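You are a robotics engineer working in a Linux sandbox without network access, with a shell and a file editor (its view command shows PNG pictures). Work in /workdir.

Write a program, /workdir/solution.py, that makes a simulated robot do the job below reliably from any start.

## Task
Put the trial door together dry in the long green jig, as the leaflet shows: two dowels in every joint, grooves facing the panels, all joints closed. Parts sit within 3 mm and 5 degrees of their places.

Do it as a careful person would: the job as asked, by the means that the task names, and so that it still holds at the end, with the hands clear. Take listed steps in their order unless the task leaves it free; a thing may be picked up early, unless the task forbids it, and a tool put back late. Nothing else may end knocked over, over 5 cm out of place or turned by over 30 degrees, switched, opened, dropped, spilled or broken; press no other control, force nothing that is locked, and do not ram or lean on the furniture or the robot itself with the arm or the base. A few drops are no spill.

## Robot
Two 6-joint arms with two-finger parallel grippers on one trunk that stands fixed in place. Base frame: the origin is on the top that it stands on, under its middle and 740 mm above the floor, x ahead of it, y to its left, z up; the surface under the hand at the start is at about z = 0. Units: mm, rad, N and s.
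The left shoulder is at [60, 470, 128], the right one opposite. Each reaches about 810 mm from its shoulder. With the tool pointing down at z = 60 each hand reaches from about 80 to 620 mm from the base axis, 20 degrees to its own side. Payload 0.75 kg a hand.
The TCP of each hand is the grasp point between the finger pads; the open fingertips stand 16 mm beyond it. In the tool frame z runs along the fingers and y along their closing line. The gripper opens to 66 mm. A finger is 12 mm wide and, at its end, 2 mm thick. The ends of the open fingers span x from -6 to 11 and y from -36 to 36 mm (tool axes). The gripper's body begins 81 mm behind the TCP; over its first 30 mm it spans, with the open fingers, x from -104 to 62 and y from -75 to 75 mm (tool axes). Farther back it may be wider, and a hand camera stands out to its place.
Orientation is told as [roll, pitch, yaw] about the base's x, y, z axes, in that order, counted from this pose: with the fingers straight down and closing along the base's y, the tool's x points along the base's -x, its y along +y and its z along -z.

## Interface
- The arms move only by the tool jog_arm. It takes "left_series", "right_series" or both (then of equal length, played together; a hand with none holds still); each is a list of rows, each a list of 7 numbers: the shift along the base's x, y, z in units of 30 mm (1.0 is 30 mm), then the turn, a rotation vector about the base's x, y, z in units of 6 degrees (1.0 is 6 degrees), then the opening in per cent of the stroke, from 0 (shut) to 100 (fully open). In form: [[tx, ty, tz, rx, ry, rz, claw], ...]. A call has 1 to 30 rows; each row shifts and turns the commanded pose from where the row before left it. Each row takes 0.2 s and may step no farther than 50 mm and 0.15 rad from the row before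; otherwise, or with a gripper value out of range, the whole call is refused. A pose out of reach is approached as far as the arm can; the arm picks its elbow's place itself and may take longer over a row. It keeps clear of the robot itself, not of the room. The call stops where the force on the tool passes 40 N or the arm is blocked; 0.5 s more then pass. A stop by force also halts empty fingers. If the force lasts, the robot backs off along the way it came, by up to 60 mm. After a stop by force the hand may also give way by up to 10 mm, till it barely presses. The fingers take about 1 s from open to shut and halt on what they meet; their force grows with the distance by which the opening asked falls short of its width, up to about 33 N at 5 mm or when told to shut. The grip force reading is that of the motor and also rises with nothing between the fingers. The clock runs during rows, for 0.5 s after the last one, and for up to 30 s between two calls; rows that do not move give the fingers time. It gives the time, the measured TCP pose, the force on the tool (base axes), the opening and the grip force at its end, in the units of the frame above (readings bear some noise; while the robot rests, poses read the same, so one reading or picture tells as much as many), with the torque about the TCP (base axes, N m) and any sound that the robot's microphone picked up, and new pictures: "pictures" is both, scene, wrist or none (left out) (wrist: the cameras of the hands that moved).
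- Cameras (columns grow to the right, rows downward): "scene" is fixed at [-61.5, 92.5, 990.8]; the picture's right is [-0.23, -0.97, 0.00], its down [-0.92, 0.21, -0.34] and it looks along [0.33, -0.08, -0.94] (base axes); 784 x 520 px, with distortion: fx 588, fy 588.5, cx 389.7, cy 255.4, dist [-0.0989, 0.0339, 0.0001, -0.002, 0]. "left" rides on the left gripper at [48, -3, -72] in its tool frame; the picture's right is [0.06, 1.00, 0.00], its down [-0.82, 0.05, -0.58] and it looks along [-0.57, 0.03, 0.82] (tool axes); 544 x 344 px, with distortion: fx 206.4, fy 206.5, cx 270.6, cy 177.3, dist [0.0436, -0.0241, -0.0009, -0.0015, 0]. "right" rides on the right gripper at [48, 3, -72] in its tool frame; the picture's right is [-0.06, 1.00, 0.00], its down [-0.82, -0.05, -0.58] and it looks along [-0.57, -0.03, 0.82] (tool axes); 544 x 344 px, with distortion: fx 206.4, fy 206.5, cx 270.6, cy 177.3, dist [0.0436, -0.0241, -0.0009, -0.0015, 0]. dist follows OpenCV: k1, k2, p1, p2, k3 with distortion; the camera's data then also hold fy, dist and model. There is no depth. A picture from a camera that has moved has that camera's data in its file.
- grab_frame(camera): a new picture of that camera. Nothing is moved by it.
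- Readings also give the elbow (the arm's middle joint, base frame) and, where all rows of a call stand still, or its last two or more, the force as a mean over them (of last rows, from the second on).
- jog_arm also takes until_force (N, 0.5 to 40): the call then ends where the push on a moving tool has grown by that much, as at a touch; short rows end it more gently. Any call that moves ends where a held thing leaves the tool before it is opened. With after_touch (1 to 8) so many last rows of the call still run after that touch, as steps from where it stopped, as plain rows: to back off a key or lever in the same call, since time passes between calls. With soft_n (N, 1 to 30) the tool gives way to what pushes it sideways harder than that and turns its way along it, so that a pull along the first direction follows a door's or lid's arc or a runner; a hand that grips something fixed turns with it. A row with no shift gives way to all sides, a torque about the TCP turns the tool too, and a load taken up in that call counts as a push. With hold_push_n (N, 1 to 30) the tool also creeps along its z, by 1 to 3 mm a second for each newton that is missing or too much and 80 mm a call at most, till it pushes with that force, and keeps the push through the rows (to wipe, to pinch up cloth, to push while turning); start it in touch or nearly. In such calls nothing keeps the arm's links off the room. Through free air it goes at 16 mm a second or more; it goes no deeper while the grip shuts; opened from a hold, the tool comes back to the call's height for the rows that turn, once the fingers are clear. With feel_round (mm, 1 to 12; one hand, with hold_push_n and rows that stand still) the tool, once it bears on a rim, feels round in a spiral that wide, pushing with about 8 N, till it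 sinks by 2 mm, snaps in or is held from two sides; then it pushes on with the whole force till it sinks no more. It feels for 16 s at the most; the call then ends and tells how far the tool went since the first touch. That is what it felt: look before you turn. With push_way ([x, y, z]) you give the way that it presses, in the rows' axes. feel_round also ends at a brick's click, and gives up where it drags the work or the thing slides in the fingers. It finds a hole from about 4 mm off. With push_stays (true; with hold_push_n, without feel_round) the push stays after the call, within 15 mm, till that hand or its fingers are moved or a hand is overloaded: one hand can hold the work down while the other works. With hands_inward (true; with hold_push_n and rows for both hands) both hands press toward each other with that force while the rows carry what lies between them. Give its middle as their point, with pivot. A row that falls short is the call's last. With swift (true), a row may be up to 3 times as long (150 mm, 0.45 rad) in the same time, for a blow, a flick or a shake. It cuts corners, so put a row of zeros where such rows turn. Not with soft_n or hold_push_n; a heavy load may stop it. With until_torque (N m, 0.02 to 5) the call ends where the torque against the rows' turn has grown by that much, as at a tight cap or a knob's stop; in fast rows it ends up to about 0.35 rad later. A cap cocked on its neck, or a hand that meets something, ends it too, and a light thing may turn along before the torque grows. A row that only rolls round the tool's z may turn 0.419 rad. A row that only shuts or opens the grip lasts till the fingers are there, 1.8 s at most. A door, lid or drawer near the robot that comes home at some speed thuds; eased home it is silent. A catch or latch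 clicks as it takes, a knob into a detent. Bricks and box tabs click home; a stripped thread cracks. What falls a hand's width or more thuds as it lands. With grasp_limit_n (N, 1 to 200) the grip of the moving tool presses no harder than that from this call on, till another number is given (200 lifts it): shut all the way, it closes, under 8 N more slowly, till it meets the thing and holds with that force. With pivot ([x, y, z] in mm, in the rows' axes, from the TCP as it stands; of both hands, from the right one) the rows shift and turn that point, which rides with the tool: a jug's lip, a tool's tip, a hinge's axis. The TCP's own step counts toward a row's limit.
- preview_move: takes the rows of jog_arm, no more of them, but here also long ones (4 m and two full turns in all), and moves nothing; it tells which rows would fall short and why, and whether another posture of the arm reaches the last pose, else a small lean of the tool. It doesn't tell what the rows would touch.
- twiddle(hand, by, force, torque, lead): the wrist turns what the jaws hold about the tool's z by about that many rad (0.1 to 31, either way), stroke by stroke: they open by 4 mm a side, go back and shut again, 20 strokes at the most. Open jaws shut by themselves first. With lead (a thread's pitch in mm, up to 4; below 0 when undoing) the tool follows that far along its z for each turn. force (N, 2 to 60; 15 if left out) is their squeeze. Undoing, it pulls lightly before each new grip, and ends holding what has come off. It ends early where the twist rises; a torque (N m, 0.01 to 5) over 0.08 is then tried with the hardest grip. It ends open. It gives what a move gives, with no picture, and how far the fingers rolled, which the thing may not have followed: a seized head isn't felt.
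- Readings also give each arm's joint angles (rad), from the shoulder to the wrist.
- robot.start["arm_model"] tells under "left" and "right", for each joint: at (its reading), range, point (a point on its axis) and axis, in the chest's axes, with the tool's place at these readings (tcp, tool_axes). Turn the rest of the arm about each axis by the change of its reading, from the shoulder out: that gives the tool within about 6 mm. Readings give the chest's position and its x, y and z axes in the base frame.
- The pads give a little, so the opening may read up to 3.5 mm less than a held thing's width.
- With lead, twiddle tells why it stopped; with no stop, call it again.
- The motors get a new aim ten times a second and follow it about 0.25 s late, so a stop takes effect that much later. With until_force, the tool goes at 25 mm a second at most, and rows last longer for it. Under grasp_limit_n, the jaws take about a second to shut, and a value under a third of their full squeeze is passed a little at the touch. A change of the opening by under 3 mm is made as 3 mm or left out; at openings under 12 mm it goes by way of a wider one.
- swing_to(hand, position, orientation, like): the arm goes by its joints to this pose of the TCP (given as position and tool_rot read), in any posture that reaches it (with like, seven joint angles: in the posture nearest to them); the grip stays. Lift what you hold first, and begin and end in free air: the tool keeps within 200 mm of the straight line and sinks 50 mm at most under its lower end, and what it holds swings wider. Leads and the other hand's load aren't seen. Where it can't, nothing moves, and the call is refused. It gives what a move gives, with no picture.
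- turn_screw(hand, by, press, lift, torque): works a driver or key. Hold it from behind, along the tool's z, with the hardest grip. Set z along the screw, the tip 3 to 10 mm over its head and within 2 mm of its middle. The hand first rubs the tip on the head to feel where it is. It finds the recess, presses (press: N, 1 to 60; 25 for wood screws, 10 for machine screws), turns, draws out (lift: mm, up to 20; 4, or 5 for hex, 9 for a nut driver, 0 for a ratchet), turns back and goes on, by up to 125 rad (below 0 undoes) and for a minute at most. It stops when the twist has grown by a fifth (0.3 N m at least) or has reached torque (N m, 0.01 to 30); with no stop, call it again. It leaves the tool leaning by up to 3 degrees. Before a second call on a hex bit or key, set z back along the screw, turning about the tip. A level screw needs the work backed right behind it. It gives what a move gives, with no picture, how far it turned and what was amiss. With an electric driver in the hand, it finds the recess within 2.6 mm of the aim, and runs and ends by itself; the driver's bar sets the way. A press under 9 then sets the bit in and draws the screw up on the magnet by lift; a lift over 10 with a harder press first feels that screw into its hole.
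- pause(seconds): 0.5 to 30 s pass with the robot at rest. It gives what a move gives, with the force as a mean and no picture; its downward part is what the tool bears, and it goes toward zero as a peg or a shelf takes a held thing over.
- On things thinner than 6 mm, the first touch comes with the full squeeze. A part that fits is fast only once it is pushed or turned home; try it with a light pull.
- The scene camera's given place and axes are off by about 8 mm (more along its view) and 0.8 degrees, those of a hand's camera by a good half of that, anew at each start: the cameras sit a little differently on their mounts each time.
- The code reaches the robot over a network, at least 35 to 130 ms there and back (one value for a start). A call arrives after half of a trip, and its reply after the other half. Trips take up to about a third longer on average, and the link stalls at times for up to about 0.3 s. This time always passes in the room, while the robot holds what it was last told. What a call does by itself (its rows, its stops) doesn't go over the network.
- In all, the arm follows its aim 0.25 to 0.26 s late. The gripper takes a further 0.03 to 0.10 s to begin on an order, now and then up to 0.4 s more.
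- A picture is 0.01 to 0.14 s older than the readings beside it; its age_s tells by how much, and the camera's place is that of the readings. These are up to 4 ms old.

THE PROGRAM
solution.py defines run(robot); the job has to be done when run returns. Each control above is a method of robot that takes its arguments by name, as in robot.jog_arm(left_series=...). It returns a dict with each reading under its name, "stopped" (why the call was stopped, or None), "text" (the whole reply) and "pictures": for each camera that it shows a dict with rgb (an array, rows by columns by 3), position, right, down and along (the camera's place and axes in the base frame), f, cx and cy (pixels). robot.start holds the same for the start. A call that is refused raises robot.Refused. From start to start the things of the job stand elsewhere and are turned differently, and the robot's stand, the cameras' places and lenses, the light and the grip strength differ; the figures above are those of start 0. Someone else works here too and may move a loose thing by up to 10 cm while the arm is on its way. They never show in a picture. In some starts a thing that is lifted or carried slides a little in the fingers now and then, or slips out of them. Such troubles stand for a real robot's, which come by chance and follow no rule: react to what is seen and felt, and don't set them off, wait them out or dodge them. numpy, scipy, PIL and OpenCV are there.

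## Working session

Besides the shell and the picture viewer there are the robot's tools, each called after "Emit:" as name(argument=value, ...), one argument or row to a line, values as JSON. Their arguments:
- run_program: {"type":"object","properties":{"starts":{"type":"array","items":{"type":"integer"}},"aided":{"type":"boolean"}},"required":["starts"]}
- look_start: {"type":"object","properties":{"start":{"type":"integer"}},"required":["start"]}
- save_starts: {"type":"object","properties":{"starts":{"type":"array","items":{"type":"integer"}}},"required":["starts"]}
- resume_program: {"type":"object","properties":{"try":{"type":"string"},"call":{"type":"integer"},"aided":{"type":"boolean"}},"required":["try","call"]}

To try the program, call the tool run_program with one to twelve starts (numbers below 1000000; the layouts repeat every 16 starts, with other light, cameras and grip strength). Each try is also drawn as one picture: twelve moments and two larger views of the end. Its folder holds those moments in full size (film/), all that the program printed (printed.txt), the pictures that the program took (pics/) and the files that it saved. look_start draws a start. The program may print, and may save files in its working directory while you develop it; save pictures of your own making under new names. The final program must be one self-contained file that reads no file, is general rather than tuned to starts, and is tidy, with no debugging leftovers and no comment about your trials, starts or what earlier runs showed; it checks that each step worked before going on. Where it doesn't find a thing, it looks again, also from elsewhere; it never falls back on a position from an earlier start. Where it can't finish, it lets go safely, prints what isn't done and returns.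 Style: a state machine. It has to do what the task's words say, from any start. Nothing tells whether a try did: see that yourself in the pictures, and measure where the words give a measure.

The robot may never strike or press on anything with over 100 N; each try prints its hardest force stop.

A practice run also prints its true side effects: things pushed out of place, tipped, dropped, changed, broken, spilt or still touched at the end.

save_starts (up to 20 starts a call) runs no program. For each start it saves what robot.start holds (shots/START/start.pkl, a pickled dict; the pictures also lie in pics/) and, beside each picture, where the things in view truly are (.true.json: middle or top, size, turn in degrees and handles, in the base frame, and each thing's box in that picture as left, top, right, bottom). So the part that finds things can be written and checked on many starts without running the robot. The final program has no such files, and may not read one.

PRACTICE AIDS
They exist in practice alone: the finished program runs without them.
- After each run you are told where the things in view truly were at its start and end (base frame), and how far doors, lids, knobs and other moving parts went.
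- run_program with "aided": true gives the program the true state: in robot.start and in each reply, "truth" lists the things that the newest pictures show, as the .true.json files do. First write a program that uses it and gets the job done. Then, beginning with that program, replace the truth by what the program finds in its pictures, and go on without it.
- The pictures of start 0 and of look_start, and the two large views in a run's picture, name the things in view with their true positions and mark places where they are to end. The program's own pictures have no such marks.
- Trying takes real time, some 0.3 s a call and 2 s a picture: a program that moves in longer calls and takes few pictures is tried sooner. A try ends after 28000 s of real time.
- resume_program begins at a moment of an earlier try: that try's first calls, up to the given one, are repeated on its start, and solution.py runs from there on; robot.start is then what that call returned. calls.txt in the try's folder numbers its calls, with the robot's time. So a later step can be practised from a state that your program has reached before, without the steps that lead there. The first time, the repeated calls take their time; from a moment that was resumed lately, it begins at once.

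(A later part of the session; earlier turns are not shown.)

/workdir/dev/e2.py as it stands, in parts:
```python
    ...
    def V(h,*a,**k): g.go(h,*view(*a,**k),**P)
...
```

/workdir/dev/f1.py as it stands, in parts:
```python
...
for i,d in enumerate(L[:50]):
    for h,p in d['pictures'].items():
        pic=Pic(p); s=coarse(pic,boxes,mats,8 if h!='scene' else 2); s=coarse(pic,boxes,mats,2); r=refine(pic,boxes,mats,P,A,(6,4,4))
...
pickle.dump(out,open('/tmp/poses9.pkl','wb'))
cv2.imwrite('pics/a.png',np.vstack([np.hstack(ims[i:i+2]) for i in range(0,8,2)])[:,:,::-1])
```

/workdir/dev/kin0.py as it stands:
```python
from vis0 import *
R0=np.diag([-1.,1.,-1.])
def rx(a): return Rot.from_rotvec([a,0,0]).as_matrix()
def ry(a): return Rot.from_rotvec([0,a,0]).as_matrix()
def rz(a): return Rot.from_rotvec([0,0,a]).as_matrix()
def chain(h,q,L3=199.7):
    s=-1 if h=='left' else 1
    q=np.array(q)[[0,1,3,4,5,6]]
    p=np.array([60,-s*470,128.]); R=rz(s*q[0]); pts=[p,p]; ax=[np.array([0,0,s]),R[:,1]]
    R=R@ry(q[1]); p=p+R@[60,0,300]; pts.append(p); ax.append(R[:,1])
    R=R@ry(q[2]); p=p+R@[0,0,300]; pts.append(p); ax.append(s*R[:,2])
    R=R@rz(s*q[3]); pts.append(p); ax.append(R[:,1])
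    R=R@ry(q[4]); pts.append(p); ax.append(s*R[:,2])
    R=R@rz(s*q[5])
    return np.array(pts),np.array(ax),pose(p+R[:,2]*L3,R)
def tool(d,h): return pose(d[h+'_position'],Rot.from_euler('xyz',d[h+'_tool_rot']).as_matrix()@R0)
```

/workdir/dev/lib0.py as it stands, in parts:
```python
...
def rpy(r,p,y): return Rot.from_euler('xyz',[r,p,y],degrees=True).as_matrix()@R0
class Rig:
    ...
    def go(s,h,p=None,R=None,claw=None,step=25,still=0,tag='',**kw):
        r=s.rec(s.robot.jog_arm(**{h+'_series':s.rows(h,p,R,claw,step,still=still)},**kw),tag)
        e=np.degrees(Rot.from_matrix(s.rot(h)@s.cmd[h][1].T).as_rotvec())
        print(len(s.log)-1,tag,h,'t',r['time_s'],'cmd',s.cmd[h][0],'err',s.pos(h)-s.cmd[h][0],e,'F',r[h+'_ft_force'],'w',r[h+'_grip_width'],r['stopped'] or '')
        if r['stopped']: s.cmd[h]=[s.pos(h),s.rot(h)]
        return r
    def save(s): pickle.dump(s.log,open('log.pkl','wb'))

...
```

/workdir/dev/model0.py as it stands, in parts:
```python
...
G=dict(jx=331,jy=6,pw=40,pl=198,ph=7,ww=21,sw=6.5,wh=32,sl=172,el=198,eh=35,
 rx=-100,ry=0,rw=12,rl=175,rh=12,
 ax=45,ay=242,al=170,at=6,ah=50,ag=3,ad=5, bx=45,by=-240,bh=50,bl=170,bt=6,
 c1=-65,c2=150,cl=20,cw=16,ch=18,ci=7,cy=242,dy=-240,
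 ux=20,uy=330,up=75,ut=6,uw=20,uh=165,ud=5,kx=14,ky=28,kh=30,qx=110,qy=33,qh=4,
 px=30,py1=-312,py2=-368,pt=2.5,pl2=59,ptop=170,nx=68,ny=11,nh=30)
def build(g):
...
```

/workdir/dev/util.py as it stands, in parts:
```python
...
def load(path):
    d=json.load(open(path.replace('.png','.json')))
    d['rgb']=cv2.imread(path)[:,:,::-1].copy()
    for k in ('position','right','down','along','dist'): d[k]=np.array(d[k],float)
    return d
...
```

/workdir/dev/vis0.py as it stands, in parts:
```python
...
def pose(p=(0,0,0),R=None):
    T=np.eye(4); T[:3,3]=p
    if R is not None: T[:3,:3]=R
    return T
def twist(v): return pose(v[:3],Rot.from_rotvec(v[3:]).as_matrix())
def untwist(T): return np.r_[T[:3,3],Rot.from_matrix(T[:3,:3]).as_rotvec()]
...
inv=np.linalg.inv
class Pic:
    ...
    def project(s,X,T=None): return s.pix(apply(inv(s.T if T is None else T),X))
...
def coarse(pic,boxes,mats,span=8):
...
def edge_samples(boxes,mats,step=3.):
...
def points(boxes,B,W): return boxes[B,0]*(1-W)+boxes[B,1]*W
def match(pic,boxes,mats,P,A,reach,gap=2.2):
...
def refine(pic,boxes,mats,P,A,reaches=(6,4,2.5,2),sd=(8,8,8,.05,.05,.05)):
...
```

```bash
cd /workdir; cat > dev/f2.py <<'E'
import sys,pickle,time,os; sys.path.insert(0,'dev')
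from model0 import *
from kin0 import *
np.set_printoptions(precision=2,suppress=True,linewidth=200)
S=sys.argv[1]
L=pickle.load(open(f'runs/005_start{S}/log.pkl','rb'))
keys=list(G); G.update(uh=186,ptop=195,ay=245,cy=245); g=np.array([G[k] for k in keys],float); g0=g.copy()
NK=18
kin={'left':np.zeros(NK),'right':np.zeros(NK)}
ps=pickle.load(open(f'/tmp/poses{S}.pkl','rb'))
if os.path.exists(f'/tmp/ba{S}.pkl'):
    gd,kin,ps=pickle.load(open(f'/tmp/ba{S}.pkl','rb')); g=np.array([gd.get(k,G[k]) for k in keys],float); g0=g.copy()
pics=[]
for i,h,T in ps:
    p=Pic(L[i]['pictures'][h]); p.T=T; p.hand=h; p.i=i; pics.append(p)
    if h!='scene':
        p.pts,p.ax,Tt=chain(h,L[i][h+'_joint angles'])
        ms=[(.8,(p.pts[1]+p.pts[2])/2,1),(.8,(p.pts[2]+p.pts[3])/2,2),(.8,p.pts[3]*.6+Tt[:3,3]*.4,4)]
        p.tau=np.array([sum(np.cross(c-p.pts[j],[0,0,-9.81e-3*m])@p.ax[j] for m,c,l in ms if l>=j) for j in range(6)])
def pred(p,k):
    T=np.eye(4); d=k[:6].copy(); d[[1,2,4]]+=k[12:15]*p.tau[[1,2,4]]
    for j in range(6):
        R=Rot.from_rotvec(p.ax[j]*d[j]).as_matrix(); T=T@pose(p.pts[j]-R@p.pts[j],R)
    return pose(k[15:18])@T@p.given@twist(k[6:12])
ksd=np.r_[[.05]*6,4,4,4,.01,.01,.01,.01,.01,.03,1,1,1]; esd=np.r_[1.5,1.5,1.5,.012,.012,.012]
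def jac(f,n,r): return np.array([(f(e*1e-4)-r)/1e-4 for e in np.eye(n)]).T
for reach in eval(sys.argv[2]):
    boxes,mats=build(dict(zip(keys,g))); B,W,A=edge_samples(boxes,mats); P=points(boxes,B,W)
    dP=np.stack([points(build(dict(zip(keys,g+e*.01)))[0],B,W)-P for e in np.eye(len(g))],-1)/.01
    ms=[match(p,boxes,mats,P,A,reach) for p in pics]
    for it in range(3):
        ng=len(g); N=ng+2*NK+6*len(pics); H=np.zeros((N,N)); b=np.zeros(N); rs=[]; es=[]
        def add(ix,J,r,w): H[np.ix_(ix,ix)]+=J.T@(J*w[:,None]); b[ix]+=J.T@(w*r)
        add(np.arange(ng),np.eye(ng),g-g0,np.full(ng,1/100))
        ko={'left':ng,'right':ng+NK}
        for h in kin: add(ko[h]+np.arange(NK),np.eye(NK),kin[h],1/ksd**2)
        for j,(p,(idx,q,n)) in enumerate(zip(pics,ms)):
            ix=ng+2*NK+6*j+np.arange(6)
            f=lambda v:((p.project(P[idx]+v[6:],p.T@twist(v[:6]))-q)*n).sum(1)
            r=f(np.zeros(9)); J=jac(f,9,r); rs.append(np.median(abs(r)))
            add(np.r_[ix,np.arange(ng)],np.c_[J[:,:6],np.einsum('na,nak->nk',J[:,6:],dP[idx])],r,1/(1+(r/(reach*.25))**2))
            if p.hand=='scene': f=lambda v:untwist(inv(p.given)@p.T@twist(v)); r=f(np.zeros(6)); add(ix,jac(f,6,r),r,1/np.r_[8,8,12,.014,.014,.014]**2)
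            else:
                f=lambda v:untwist(inv(pred(p,kin[p.hand]+v[6:]))@p.T@twist(v[:6])); r=f(np.zeros(6+NK))
                add(np.r_[ix,ko[p.hand]+np.arange(NK)],jac(f,6+NK,r),r,1/esd**2/(1+((r/esd)**2).sum()/20))
            es.append(r)
        x=-np.linalg.solve(H,b); g+=x[:ng]; P=P+dP@x[:ng]
        for h in kin: kin[h]+=x[ko[h]:ko[h]+NK]
        for j,p in enumerate(pics): p.T=p.T@twist(x[ng+2*NK+6*j:][:6])
    print(reach,np.mean(rs))
    if reach>3:
      for p,r in zip(pics,rs):
        if r>1.6*np.median(rs) and p.hand!='scene': p.T=pred(p,kin[p.hand]); refine(p,boxes,mats,P,A,(6,4,3))
pickle.dump((dict(zip(keys,g)),kin,[(p.i,p.hand,p.T) for p in pics]),open(f'/tmp/ba{S}.pkl','wb'))
print(' '.join('%s=%.2f'%a for a in zip(keys,g)))
for h in kin: k=kin[h]; print(h,np.degrees(k[:6]),k[6:9],np.degrees(k[9:15]),k[15:])
if len(sys.argv)>3:
  for p,r,e in zip(pics,rs,es):
    if p.hand=='scene': print(e[:3],np.degrees(e[3:]));continue
    Tp=pred(p,kin[p.hand]); J=np.c_[np.cross(p.ax,Tp[:3,3]-p.pts),p.ax].T
    v=np.r_[Tp[:3,:3]@e[:3],Tp[:3,:3]@e[3:]]
    print(p.i,'%.2f'%r,v[:3],np.degrees(np.linalg.solve(J,v)),p.tau[3:5])
E
time python3 dev/f2.py 9 "(8,6,5,4,4,3,2,2)" v
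```

```text
8 0.4273562931020833
6 0.30720348354042626
5 0.2798148251764424
4 0.25292256073139063
4 0.23207003417716413
3 0.2050152190742876
2 0.17447853289715778
2 0.16950462016854842
jx=326.78 jy=-1.90 pw=39.34 pl=199.35 ph=8.51 ww=20.13 sw=8.01 wh=35.53 sl=176.48 el=199.49 eh=35.48 rx=-99.45 ry=0.16 rw=11.97 rl=174.77 rh=19.45 ax=49.44 ay=251.34 al=176.41 at=2.21 ah=37.86 ag=2.57 ad=-9.49 bx=46.02 by=-247.54 bh=47.02 bl=172.38 bt=5.96 c1=-63.65 c2=155.46 cl=19.92 cw=15.43 ch=21.23 ci=7.63 cy=247.39 dy=-247.14 ux=19.95 uy=334.14 up=74.78 ut=5.94 uw=20.73 uh=185.50 ud=4.45 kx=14.34 ky=29.77 kh=35.15 qx=109.51 qy=33.86 qh=5.66 px=29.82 py1=-315.98 py2=-372.45 pt=2.37 pl2=57.77 ptop=203.10 nx=68.37 ny=11.28 nh=35.14
left [-0.62 -0.31  0.35  2.26 -2.67  0.59] [-2.2  -1.37 -5.08] [-0.42  0.03  0.04  0.   -0.02 -0.2 ] [-0.33 -0.39  0.12]
right [ 0.17  0.36 -0.02 -1.59 -1.08  1.75] [-0.71  0.3   2.92] [ 0.14 -0.17 -0.02  0.01 -0.02  0.32] [ 0.38  0.55 -0.06]
[ 4.78  0.2  -3.83] [-0.13  0.14  0.19]
2 0.13 [-0.07  0.3  -0.12] [-0.01 -0.1   0.17  0.   -0.1  -0.01] [0. 0.]
3 0.14 [ 0.44  0.51 -0.44] [-0.09 -0.27  0.59  0.1  -0.33  0.  ] [ 0. -0.]
4 0.14 [ 0.05  0.12 -0.14] [-0.01 -0.05  0.08 -0.02 -0.12 -0.03] [ 0.   -0.01]
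5 0.15 [-0.3   0.1   0.06] [ 0.05 -0.06  0.06 -0.03 -0.04  0.01] [0.15 0.04]
6 0.26 [-0.21  0.22  0.32] [-0.01 -0.14  0.13  0.04 -0.17 -0.08] [0. 0.]
7 0.20 [-0.46  0.12  0.18] [ 0.07 -0.06  0.05 -0.04  0.02 -0.  ] [0.22 0.03]
8 0.18 [-0.12 -0.26 -0.25] [ 0.07  0.08 -0.05 -0.14  0.06  0.08] [ 0.22 -0.04]
9 0.14 [ 0.88  0.34 -0.19] [-0.14 -0.    0.06  0.14 -0.1  -0.2 ] [ 0.01 -0.  ]
10 0.13 [ 2.36 -1.55 10.24] [-0.17  1.44 -4.97  0.01  1.36  0.02] [ 0.01 -0.01]
11 0.09 [ 0.2   0.5  -0.61] [-0.05 -0.47  1.03  0.01 -0.6   0.08] [-0.   -0.03]
12 0.18 [-0.09 -0.5  -0.29] [ 0.05  0.14 -0.2  -0.12  0.05  0.18] [-0.08  0.12]
13 0.25 [-0.13 -0.79 -0.48] [ 0.07  0.19 -0.27 -0.16  0.05  0.2 ] [-0.12  0.21]
14 0.17 [-0.21 -0.76 -0.48] [ 0.06  0.12 -0.1  -0.   -0.06  0.16] [-0.01 -0.02]
15 0.23 [ 0.05  2.89 -0.65] [-0.38 -0.46  0.6   0.15 -0.3  -0.41] [-0.01 -0.01]
16 0.24 [-0.13 -0.59  0.38] [ 0.11  0.03 -0.11  0.    0.06  0.12] [-0.01 -0.02]
17 0.19 [-0.3  -0.7   0.06] [ 0.15 -0.01 -0.   -0.01  0.    0.19] [-0.01 -0.01]
18 0.12 [-0.29 -0.25  0.34] [ 0.06 -0.03 -0.04  0.03  0.06  0.06] [-0.06  0.08]
19 0.24 [0.   0.61 1.92] [ 0.17  0.08 -0.45 -0.48  0.65  0.01] [0.01 0.1 ]
20 0.27 [-0.48 -0.09 -0.15] [ 0.06 -0.07  0.11 -0.03 -0.03  0.03] [ 0. -0.]
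21 0.15 [ 0.41 -0.17  0.25] [-0.05  0.12 -0.18  0.1   0.12 -0.01] [ 0.   -0.02]
22 0.18 [-0.35 -0.25 -0.74] [ 0.04 -0.01  0.15  0.06 -0.06  0.07] [ 0.08 -0.08]
23 0.20 [ 0.08 -0.27 -1.15] [ 0.03  0.14 -0.02 -0.03  0.07  0.08] [ 0.08 -0.09]
24 0.10 [-0.3  -1.14 -0.08] [ 0.11  0.24 -0.28 -0.03  0.18  0.11] [ 0.11 -0.04]
26 0.16 [-0.28  0.4  -0.22] [ 0.08  0.07 -0.06 -0.06  0.02 -0.01] [-0.   -0.01]
27 0.13 [-0.82  0.29  0.08] [ 0.14  0.11 -0.25 -0.18  0.19  0.02] [-0.   -0.01]
28 0.12 [0.1  0.45 0.14] [ 0.02  0.15 -0.23 -0.    0.22  0.05] [-0.   -0.02]
29 0.11 [ 0.54  0.23 -0.28] [-0.04  0.11 -0.09 -0.05  0.05  0.06] [0.14 0.03]
30 0.16 [-0.32  0.65  0.68] [ 0.11 -0.01 -0.13 -0.04  0.1   0.07] [-0.   -0.01]
31 0.17 [ 0.45  0.01 -0.36] [-0.04  0.07 -0.02 -0.09  0.01  0.15] [0.22 0.03]
32 0.13 [ 1.24 -0.96 -0.91] [-0.16  0.01  0.2  -0.26 -0.13  0.15] [ 0.21 -0.04]
33 0.12 [ 0.51 -0.66 -0.02] [-0.07 -0.04  0.07 -0.05  0.1  -0.  ] [ 0.   -0.01]
34 0.12 [-0.25 -0.07  0.05] [ 0.04  0.36 -0.74 -0.09  0.5   0.01] [ 0.   -0.01]
35 0.12 [-0.44  0.24 -0.28] [ 0.11  0.23 -0.4  -0.26  0.29  0.04] [-0.   -0.03]
36 0.22 [ 0.24 -0.3  -0.19] [-0.   -0.    0.05 -0.14  0.02 -0.01] [-0.07  0.11]
37 0.15 [ 0.63 -0.62 -0.53] [-0.09 -0.06  0.22  0.07 -0.17 -0.19] [-0.12  0.22]
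38 0.23 [ 0.38 -0.18  0.11] [-0.    0.13 -0.25 -0.22  0.34  0.15] [-0.08  0.14]
39 0.23 [-0.52 -0.15  0.06] [ 0.12 -0.06  0.09 -0.22  0.01  0.17] [-0.   -0.01]
40 0.23 [-0.22  0.9   0.44] [ 0.21  0.09 -0.17 -0.14  0.11  0.15] [-0.01 -0.02]
41 0.23 [ 0.1   0.84 -0.81] [ 0.12  0.01  0.14  0.01 -0.24  0.07] [-0.01 -0.01]
42 0.15 [-0.01  0.72 -1.32] [ 0.05 -0.04  0.29  0.16 -0.36  0.09] [-0.04  0.1 ]
43 0.21 [ 0.08  0.59 -0.88] [ 0.12  0.02  0.14 -0.08 -0.26  0.18] [0.09 0.07]
44 0.25 [ 0.01 -1.06  2.51] [-0.28 -0.17 -0.27  0.4   0.15 -0.3 ] [ 0.01 -0.  ]
45 0.13 [-0.13 -0.33  1.33] [-0.1  -0.13 -0.08  0.2  -0.07 -0.05] [ 0.01 -0.03]
46 0.14 [ 0.49 -0.36  1.  ] [-0.11 -0.11 -0.01  0.09 -0.2  -0.05] [ 0.08 -0.1 ]
47 0.13 [-0.22  0.65  0.38] [ 0.12 -0.03 -0.02 -0.14 -0.15  0.1 ] [ 0.07 -0.1 ]
48 0.11 [-0.63 -0.2  -0.82] [ 0.16 -0.11  0.28 -0.18 -0.22  0.08] [ 0.11 -0.04]
real	0m18.171s
user	0m23.130s
sys	0m0.216s
```

```bash
cd /workdir; python3 - <<'E'
import sys,pickle; sys.path.insert(0,'dev')
from model0 import *
gd,kin,ps=pickle.load(open('/tmp/ba9.pkl','rb'))
gd.update(ax=46,ay=247.3,ah=47,at=6,al=172.4,ad=5,ag=3,eh=38,sw=6.5,sl=174)
pickle.dump((gd,kin,ps),open('/tmp/ba9.pkl','wb'))
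L=pickle.load(open('runs/005_start0/log.pkl','rb'))
gd=dict(gd,jx=330,jy=-12)
boxes,mats=build(gd); B,W,A=edge_samples(boxes,mats); P=points(boxes,B,W); out=[]
for i,d in enumerate(L[:50]):
    for h,p in d['pictures'].items():
        pic=Pic(p); s=coarse(pic,boxes,mats,8 if h!='scene' else 2); s=coarse(pic,boxes,mats,2); r=refine(pic,boxes,mats,P,A,(6,4,4)); out.append((i,h,pic.T))
pickle.dump(out,open('/tmp/poses0.pkl','wb'))
pickle.dump((gd,{h:np.zeros(18) for h in kin},out),open('/tmp/ba0.pkl','wb'))
E
python3 dev/f2.py 9 "(4,4,3,2,2,1.5)" | tail -4;  python3 dev/f2.py 0 "(5,4,4,3,2,2,1.5)" | tail -4
cat > dev/ov.py <<'E'
import sys,pickle; sys.path.insert(0,'dev')
from model0 import *
def getpic(S,i):
    L=LS.setdefault(S,None) or pickle.load(open(f'runs/005_start{S}/log.pkl','rb')); LS[S]=L
    gd,kin,ps=pickle.load(open(f'/tmp/ba{S}.pkl','rb'))
    for j,h,T in ps:
        if j==i: p=Pic(L[i]['pictures'][h]); p.T=pose([-gd['jx'],-gd['jy'],0])@T; return p
LS={}
def plane(p,o,a,b,wa,wb,s,step=5):
    """rectify on plane through o; a -> right, b -> up"""
    u=np.arange(-wa,wa,1/s); v=np.arange(wb,-wb,-1/s); U,V=np.meshgrid(u,v)
    X=np.array(o)+U[...,None]*np.array(a)+V[...,None]*np.array(b)
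    im=cv2.remap(p.rgb,p.project(X).astype(np.float32),None,cv2.INTER_CUBIC)
    for x in np.arange(-(wa//step)*step,wa,step):
        for y in np.arange(-(wb//step)*step,wb,step): cv2.circle(im,(round((x+wa)*s),round((wb-y)*s)),3 if x==y==0 else 1,(255,0,0),-1)
    cv2.putText(im,str(list(o)),(3,14),0,.5,(255,255,0),1)
    return im
X,Y,Z=np.eye(3)
def sheet(ims,c,name='pics/a.png'):
    while len(ims)%c: ims.append(ims[0]*0)
    cv2.imwrite(name,np.vstack([np.hstack(ims[i:i+c]) for i in range(0,len(ims),c)])[:,:,::-1])
E
python3 - <<'E'
import sys; sys.path.insert(0,'/workdir/dev')
from ov import *
f=lambda S,i,o,a,b:plane(getpic(S,i),o,a,b,25,25,8)
sheet([f(9,6,[0,175,35],-Y,X),f(9,30,[0,-175,35],-Y,X),f(9,15,[0,175,35],-Y,X),f(9,39,[0,-175,35],-Y,X),
f(9,37,[0,55,35],-Y,X),f(9,7,[0,175,35],X,Z),f(9,37,[-100,70,25],-Y,Z),f(9,8,[-100,126,25],-Y,Z),
f(9,20,[20,334,186],-Y,X),f(9,19,[-55,334,186],-Y,X),f(9,15,[46,247,47],X,Y),f(9,15,[-106,247,47],X,Y)],4)
E
```

```text
1.5 0.16277062875872947
jx=327.48 jy=-2.18 pw=39.34 pl=199.44 ph=8.51 ww=20.14 sw=8.04 wh=35.54 sl=176.55 el=199.53 eh=35.50 rx=-99.49 ry=0.15 rw=11.98 rl=174.81 rh=19.45 ax=46.01 ay=247.40 al=172.25 at=6.11 ah=47.13 ag=2.77 ad=6.02 bx=46.02 by=-247.57 bh=47.11 bl=172.43 bt=5.97 c1=-63.65 c2=155.65 cl=19.90 cw=15.54 ch=21.21 ci=7.20 cy=247.52 dy=-247.37 ux=20.04 uy=334.35 up=74.81 ut=5.94 uw=20.74 uh=185.28 ud=4.48 kx=14.39 ky=29.79 kh=35.04 qx=109.53 qy=33.90 qh=5.56 px=29.86 py1=-316.04 py2=-372.43 pt=2.47 pl2=58.49 ptop=204.35 nx=68.42 ny=11.22 nh=35.24
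left [-0.66 -0.17  0.18  2.28 -2.68  0.54] [-2.13 -0.93 -4.86] [-0.38  0.04  0.05 -0.01 -0.01  0.12] [-0.44 -0.3  -0.03]
right [ 0.11  0.49 -0.21 -1.6  -1.13  1.68] [-0.81  0.48  2.64] [ 0.13 -0.16 -0.01 -0.    0.03  0.32] [0.44 0.38 0.06]
1.5 0.179854695700526
jx=321.07 jy=-2.56 pw=39.35 pl=199.24 ph=8.29 ww=20.17 sw=8.07 wh=35.23 sl=173.63 el=199.37 eh=35.24 rx=-99.40 ry=0.10 rw=11.99 rl=174.70 rh=19.32 ax=45.53 ay=247.16 al=171.73 at=6.26 ah=46.94 ag=2.56 ad=11.28 bx=45.94 by=-247.43 bh=46.81 bl=172.20 bt=6.08 c1=-63.65 c2=155.35 cl=19.87 cw=15.59 ch=20.99 ci=7.31 cy=247.28 dy=-247.12 ux=20.03 uy=334.01 up=74.77 ut=6.01 uw=20.79 uh=185.14 ud=4.51 kx=14.44 ky=29.68 kh=34.85 qx=109.32 qy=33.89 qh=5.59 px=29.92 py1=-315.47 py2=-371.73 pt=2.66 pl2=58.63 ptop=201.26 nx=68.52 ny=11.11 nh=35.06
left [-1.58  0.62 -0.66  3.52  0.93 -0.7 ] [ 1.27  2.94 -5.92] [-0.15  0.12  0.09 -0.1   0.21  0.36] [2.63 0.86 0.67]
right [ 0.59 -1.3   0.87 -0.12 -2.75  1.53] [ 3.69 -2.75  2.99] [-0.51  0.05  0.03  0.1  -0.03  0.05] [-2.48 -1.   -0.94]
```

View /workdir/pics/a.png

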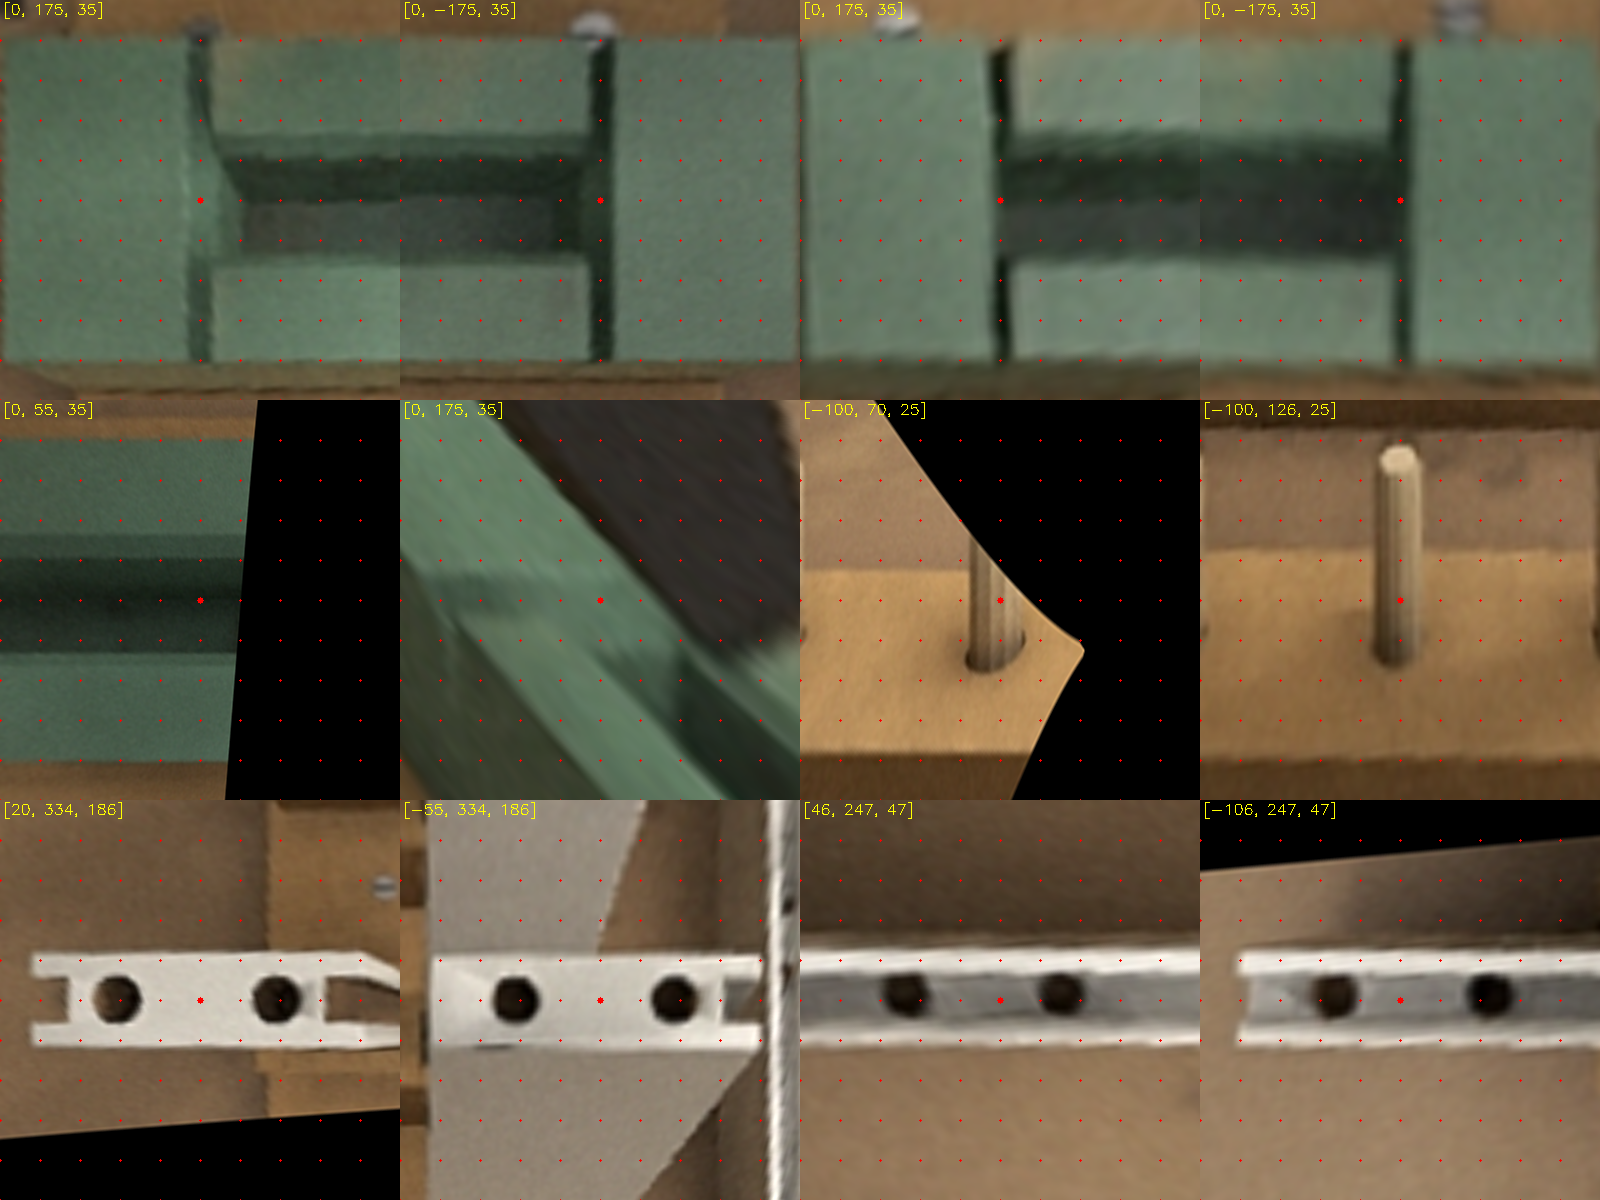

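```bash
cd /workdir
cat > dev/e3.py <<'E'
import builtins
def run(robot):
    global print
    print=lambda *a:None
    t0=time.time()
    g=Rig(robot)
    g.go('left',[330,250,300],rpy(0,0,-45))
    g.go('right',[330,-250,300],rpy(0,0,45))
    for h,s in(('left',1),('right',-1)):
        c=np.array([325,150 if s>0 else -10,110.]); R=rpy(0,0 if s>0 else -10,-s*90)
        g.go(h,[325,s*150,240],R)
        g.go(h,c,R)
        for k in range(3): g.go(h,still=5,tag='creep')
        for a in range(3):
            for v in [*range(1,9),*range(7,-9,-1),*range(-7,1)]:
                g.go(h,c+np.eye(3)[a]*v,tag='t%d'%a,still=1)
        rs=np.random.RandomState(0)
        for k in range(60):
            sc=rs.choice([1,3,8])
            g.go(h,c+rs.randn(3)*sc,Rot.from_rotvec(rs.randn(3)*.003*sc).as_matrix()@R,step=rs.choice([2,25]),tag='r',still=1)
        g.go(h,[325,s*150,260],R)
        g.go(h,[400,s*300,300],R)
    g.save(); builtins.print(time.time()-t0)
E
cat dev/lib0.py dev/e3.py > solution.py
```

```text
(no output)
```

Emit:
run_program(
  starts=[0,9,6],
)

```text
start 0: the program ran to its end; ended at 408 s after 328 calls; force stops 0; side effects: none; picture: runs/006_start0/film.png
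truly, at the start (base frame, mm): 
truly, at the end (base frame, mm): 
212.379656791687

start 9: the program ran to its end; ended at 412 s after 328 calls; force stops 0; side effects: none; picture: runs/006_start9/film.png
truly, at the start (base frame, mm): 
truly, at the end (base frame, mm): 
215.79273653030396

start 6: the program ran to its end; ended at 395 s after 328 calls; force stops 0; side effects: none; picture: runs/006_start6/film.png
truly, at the start (base frame, mm): 
truly, at the end (base frame, mm): 
208.04165935516357
```

```bash
cd /workdir; cat >> dev/kin0.py <<'E'
def q7(q): return np.insert(q,2,0)
def ik(h,T,q):
    q=np.array(q)[[0,1,3,4,5,6]]
    for _ in range(6):
        pts,ax,M=chain(h,q7(q)); J=np.c_[np.cross(ax,M[:3,3]-pts),ax].T
        q=q+np.linalg.solve(J,np.r_[T[:3,3]-M[:3,3],Rot.from_matrix(T[:3,:3]@M[:3,:3].T).as_rotvec()])
    return q
E
python3 - <<'E'
import sys,pickle; sys.path.insert(0,'/workdir/dev')
from kin0 import *
np.set_printoptions(precision=2,suppress=True,linewidth=200)
try:
    import matplotlib; print('mpl')
except: print('no mpl')
def plot(series,W=800,H=150,lab=''):
    im=np.full((H,W,3),255,np.uint8); lo=min(map(min,series)); hi=max(map(max,series))
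    for s,c in zip(series,[(255,0,0),(0,0,255),(0,150,0)]):
        p=np.c_[np.linspace(5,W-5,len(s)),H-5-(np.array(s)-lo)/(hi-lo)*(H-10)].astype(np.int32); cv2.polylines(im,[p],False,c,1,cv2.LINE_AA)
        for q in p: cv2.circle(im,tuple(map(int,q)),1,c,-1)
    cv2.putText(im,'%s range %.2f'%(lab,hi-lo),(5,12),0,.4,(0,0,0)); im[-1]=0
    return im
cols=[]
for S,h in((0,'left'),(9,'right')):
    L=pickle.load(open(f'runs/006_start{S}/log.pkl','rb'))
    L=L[3:163] if h=='left' else L[166:326]
    print([d[h+'_position'] for d in L[:4]])
    qc=np.degrees([ik(h,pose(*d['cmd'][h]),d[h+'_joint angles']) for d in L]); qm=np.degrees([ik(h,tool(d,h),d[h+'_joint angles']) for d in L])
    cols.append(np.vstack([plot([qc[:,j],qm[:,j]],lab=f'{h} q{j+1}') for j in range(6)]))
cv2.imwrite('pics/a.png',np.hstack(cols))
E
```

```text
no mpl
[[322.6, 151.1, 115.1], [322.5, 151.3, 113.4], [322.4, 151.3, 113.4], [322.4, 151.3, 113.4]]
[[324.2, -15.8, 107.2], [324.5, -15.3, 106.6], [324.5, -15.3, 106.6], [324.5, -15.3, 106.6]]
```

View /workdir/pics/a.png

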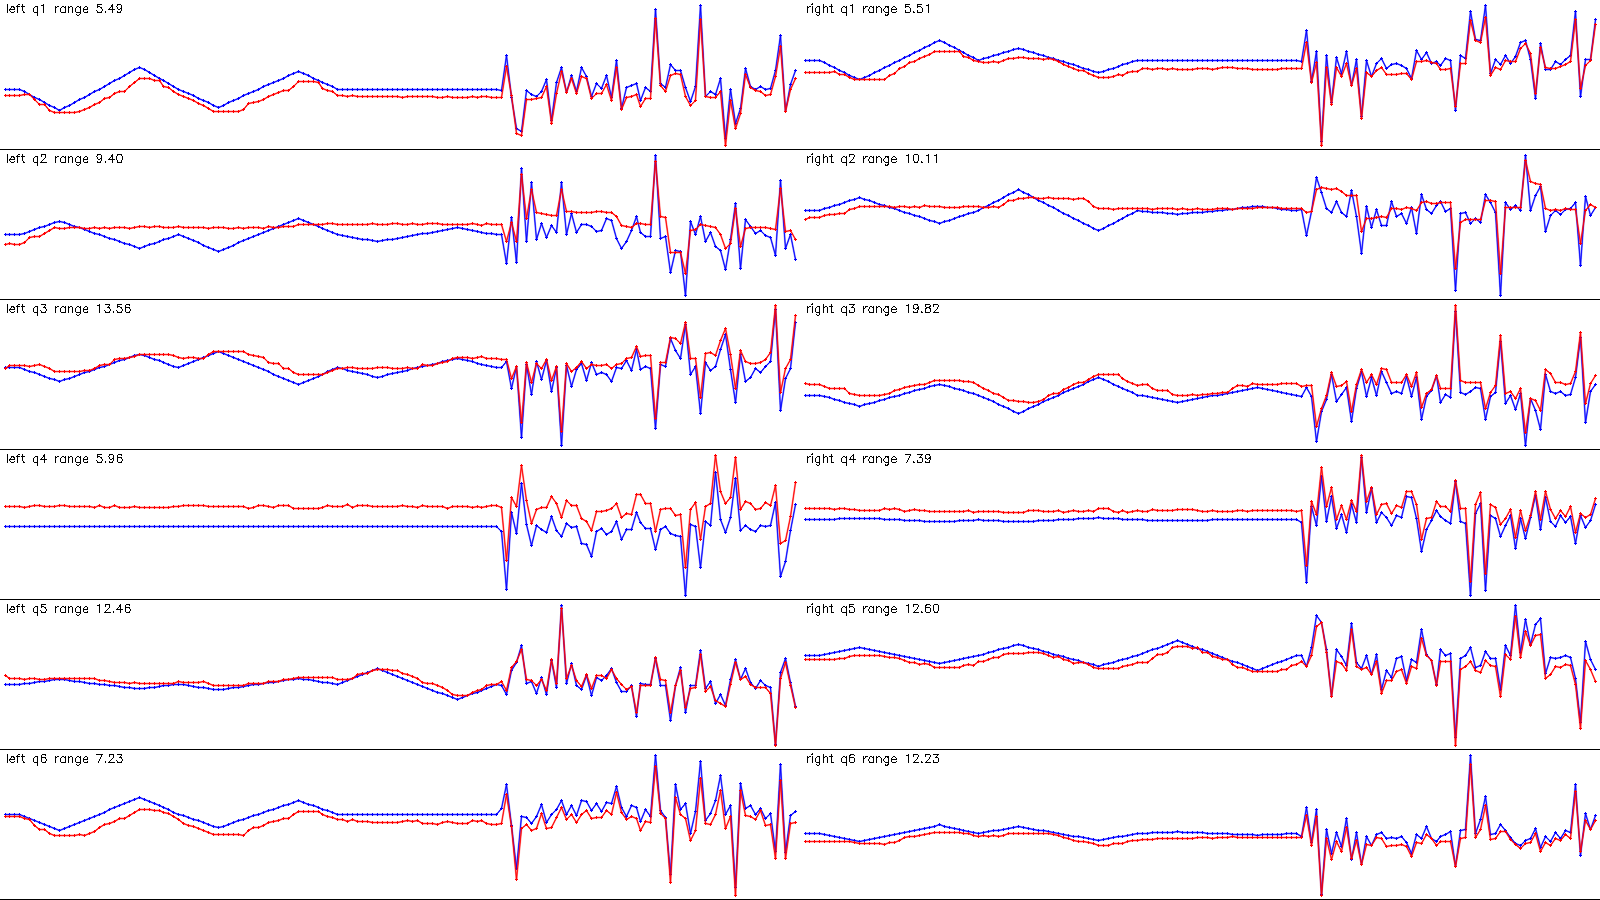

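```bash
cd /workdir; python3 - <<'E'
import sys,pickle; sys.path.insert(0,'/workdir/dev')
from kin0 import *
np.set_printoptions(precision=2,suppress=True,linewidth=220)
for S in(0,9,6):
  for h in('left','right'):
    L=pickle.load(open(f'runs/006_start{S}/log.pkl','rb'))
    st=pickle.load(open(f'shots/{S}/start.pkl','rb')); Rs=tool(st,h)[:3,:3]
    L=L[3:163] if h=='left' else L[166:326]
    qc=np.degrees([ik(h,pose(d['cmd'][h][0],d['cmd'][h][1]@Rs.T@R0),d[h+'_joint angles']) for d in L]); qm=np.degrees([ik(h,tool(d,h),d[h+'_joint angles']) for d in L])
    dq=np.diff(qm,axis=0); e=(qc-qm)[1:]
    o=''
    for j in range(6):
        k=np.arange(len(e))>99
        up=e[k&(dq[:,j]>.2),j]; dn=e[k&(dq[:,j]<-.2),j]
        o+=' | %.2f(%.2f) %.2f(%.2f)'%(up.mean(),up.std(),dn.mean(),dn.std())
    print(S,h[0],o)
    if S==0 and h=='left':
        print(qc[3:30,0]-qc[3,0]);print(qm[3:30,0]-qc[3,0]); print(np.degrees([d[h+'_joint angles'][0] for d in L[3:30]])-qc[3,0])
        print(qc[70:95,4]-qc[3,4]);print(qm[70:95,4]-qc[3,4])
    tau=[]
    for d in L:
        pts,ax,M=chain(h,d[h+'_joint angles']); J=np.c_[np.cross(ax,M[:3,3]-pts)/1000,ax]
        tau.append(J@np.r_[d[h+'_ft_force'],d[h+'_ft_torque']])
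    tau=np.array(tau); E=np.radians(qc-qm)
    f=[np.polyfit(E[:,j],tau[:,j],1) for j in range(6)]
    print('   kp',np.array([a[0] for a in f]),'off',np.degrees([-a[1]/a[0] for a in f]),'res',np.array([np.std(np.polyval(f[j],E[:,j])-tau[:,j]) for j in range(6)]))
E
```

```text
0 l  | 0.02(0.11) -0.21(0.11) | 0.34(0.11) -1.54(0.17) | -0.20(0.33) -1.15(0.25) | -0.10(0.14) -0.35(0.16) | -0.05(0.25) -0.42(0.37) | 0.02(0.21) -0.23(0.15)
[ 0.   -0.11 -0.21 -0.32 -0.42 -0.53 -0.63 -0.73 -0.84 -0.73 -0.63 -0.53 -0.42 -0.32 -0.21 -0.11  0.    0.11  0.21  0.32  0.43  0.53  0.64  0.75  0.86  0.75  0.64]
[ 0.09  0.11  0.11 -0.08 -0.26 -0.28 -0.52 -0.59 -0.61 -0.61 -0.59 -0.59 -0.57 -0.48 -0.39 -0.28 -0.2  -0.06  0.01  0.14  0.24  0.24  0.42  0.6   0.74  0.74  0.73]
[ 0.03  0.03  0.03 -0.03 -0.26 -0.26 -0.54 -0.66 -0.66 -0.66 -0.66 -0.66 -0.54 -0.43 -0.37 -0.26 -0.14 -0.03  0.03  0.14  0.26  0.26  0.43  0.66  0.77  0.77  0.77]
[ 0.52  0.7   0.87  1.05  1.22  1.4   1.22  1.05  0.87  0.7   0.52  0.35  0.17  0.   -0.17 -0.35 -0.52 -0.69 -0.87 -1.04 -1.21 -1.39 -1.21 -1.04 -0.87]
[ 0.76  1.06  1.22  1.22  1.45  1.52  1.52  1.52  1.46  1.46  1.19  1.09  0.93  0.76  0.34  0.32  0.32  0.12 -0.05 -0.32 -0.66 -0.74 -0.75 -0.76 -0.46]
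   kp [ -39.95    4.23 -193.69   -5.43   83.25   -1.69] off [-0.03 -3.13 -0.49 -0.51 -0.24 -0.38] res [0.23 0.78 1.12 0.12 0.93 0.03]
0 r  | 0.25(0.13) -0.01(0.11) | 0.23(0.14) -1.82(0.14) | 1.01(0.25) 0.23(0.26) | -0.27(0.17) -0.58(0.17) | -1.66(0.25) -2.01(0.24) | 0.35(0.22) -0.04(0.18)
   kp [ -36.09   32.98 -228.25    2.03  123.62   -1.49] off [ 0.11 -1.15  0.87  0.57 -2.02  0.03] res [0.3  1.04 1.49 0.12 1.34 0.02]
9 l  | 0.22(0.11) -0.03(0.11) | 0.44(0.13) -1.52(0.18) | -0.44(0.33) -1.24(0.30) | -0.20(0.10) -0.41(0.13) | 0.20(0.26) -0.19(0.29) | 0.21(0.27) -0.01(0.21)
   kp [ -35.78    1.33 -195.66   -7.86   84.85   -2.08] off [ 0.19 -8.91 -0.68 -0.52 -0.   -0.19] res [0.22 0.68 1.08 0.12 0.88 0.03]
9 r  | 0.19(0.12) -0.14(0.15) | 0.07(0.44) -2.07(0.19) | 0.18(0.32) -0.99(0.39) | 0.10(0.17) -0.18(0.15) | -0.02(0.31) -0.57(0.28) | 0.48(0.18) 0.07(0.25)
   kp [ -39.24   34.36 -217.83    4.18  143.73   -1.85] off [ 0.04 -1.15 -0.2   0.26 -0.43  0.27] res [0.32 1.06 1.41 0.14 1.29 0.03]
6 l  | 0.13(0.09) -0.18(0.10) | 0.45(0.13) -1.70(0.21) | -0.26(0.36) -1.12(0.37) | -0.11(0.15) -0.33(0.12) | 0.34(0.36) -0.05(0.31) | 0.06(0.18) -0.17(0.20)
   kp [ -44.2     1.11 -204.09    0.62  103.26   -2.54] off [ -0.02 -11.04  -0.62  -1.91   0.19   0.03] res [0.23 0.82 1.11 0.13 0.91 0.02]
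6 r  | 0.05(0.15) -0.16(0.10) | -0.02(0.19) -2.25(0.17) | 0.15(0.29) -0.66(0.33) | 0.20(0.16) -0.09(0.18) | -0.13(0.30) -0.41(0.27) | 0.35(0.19) 0.06(0.12)
   kp [ -45.63   26.38 -246.78    4.    149.79   -2.15] off [-0.04 -1.5  -0.13  0.16 -0.4   0.13] res [0.3  1.05 1.29 0.11 1.36 0.02]
```

```bash
cd /workdir
python3 - <<'E'
import sys,pickle; sys.path.insert(0,'/workdir/dev')
from kin0 import *
from ov import plane,sheet,X,Y,Z
ims=[]
for S in(9,0):
  L=pickle.load(open(f'runs/005_start{S}/log.pkl','rb')); gd,kin,ps=pickle.load(open(f'/tmp/ba{S}.pkl','rb'))
  for i,h in((6,'left'),(56,'left'),(52,'left'),(30,'right')):
    p=Pic(L[i]['pictures'][h]); p.T=inv(tool(L[i],h))@p.given@twist(kin[h][6:12])
    ims.append(plane(p,[0,0,16],Y,X,50,22,8))
sheet(ims,2)
E
```

```text
(no output)
```

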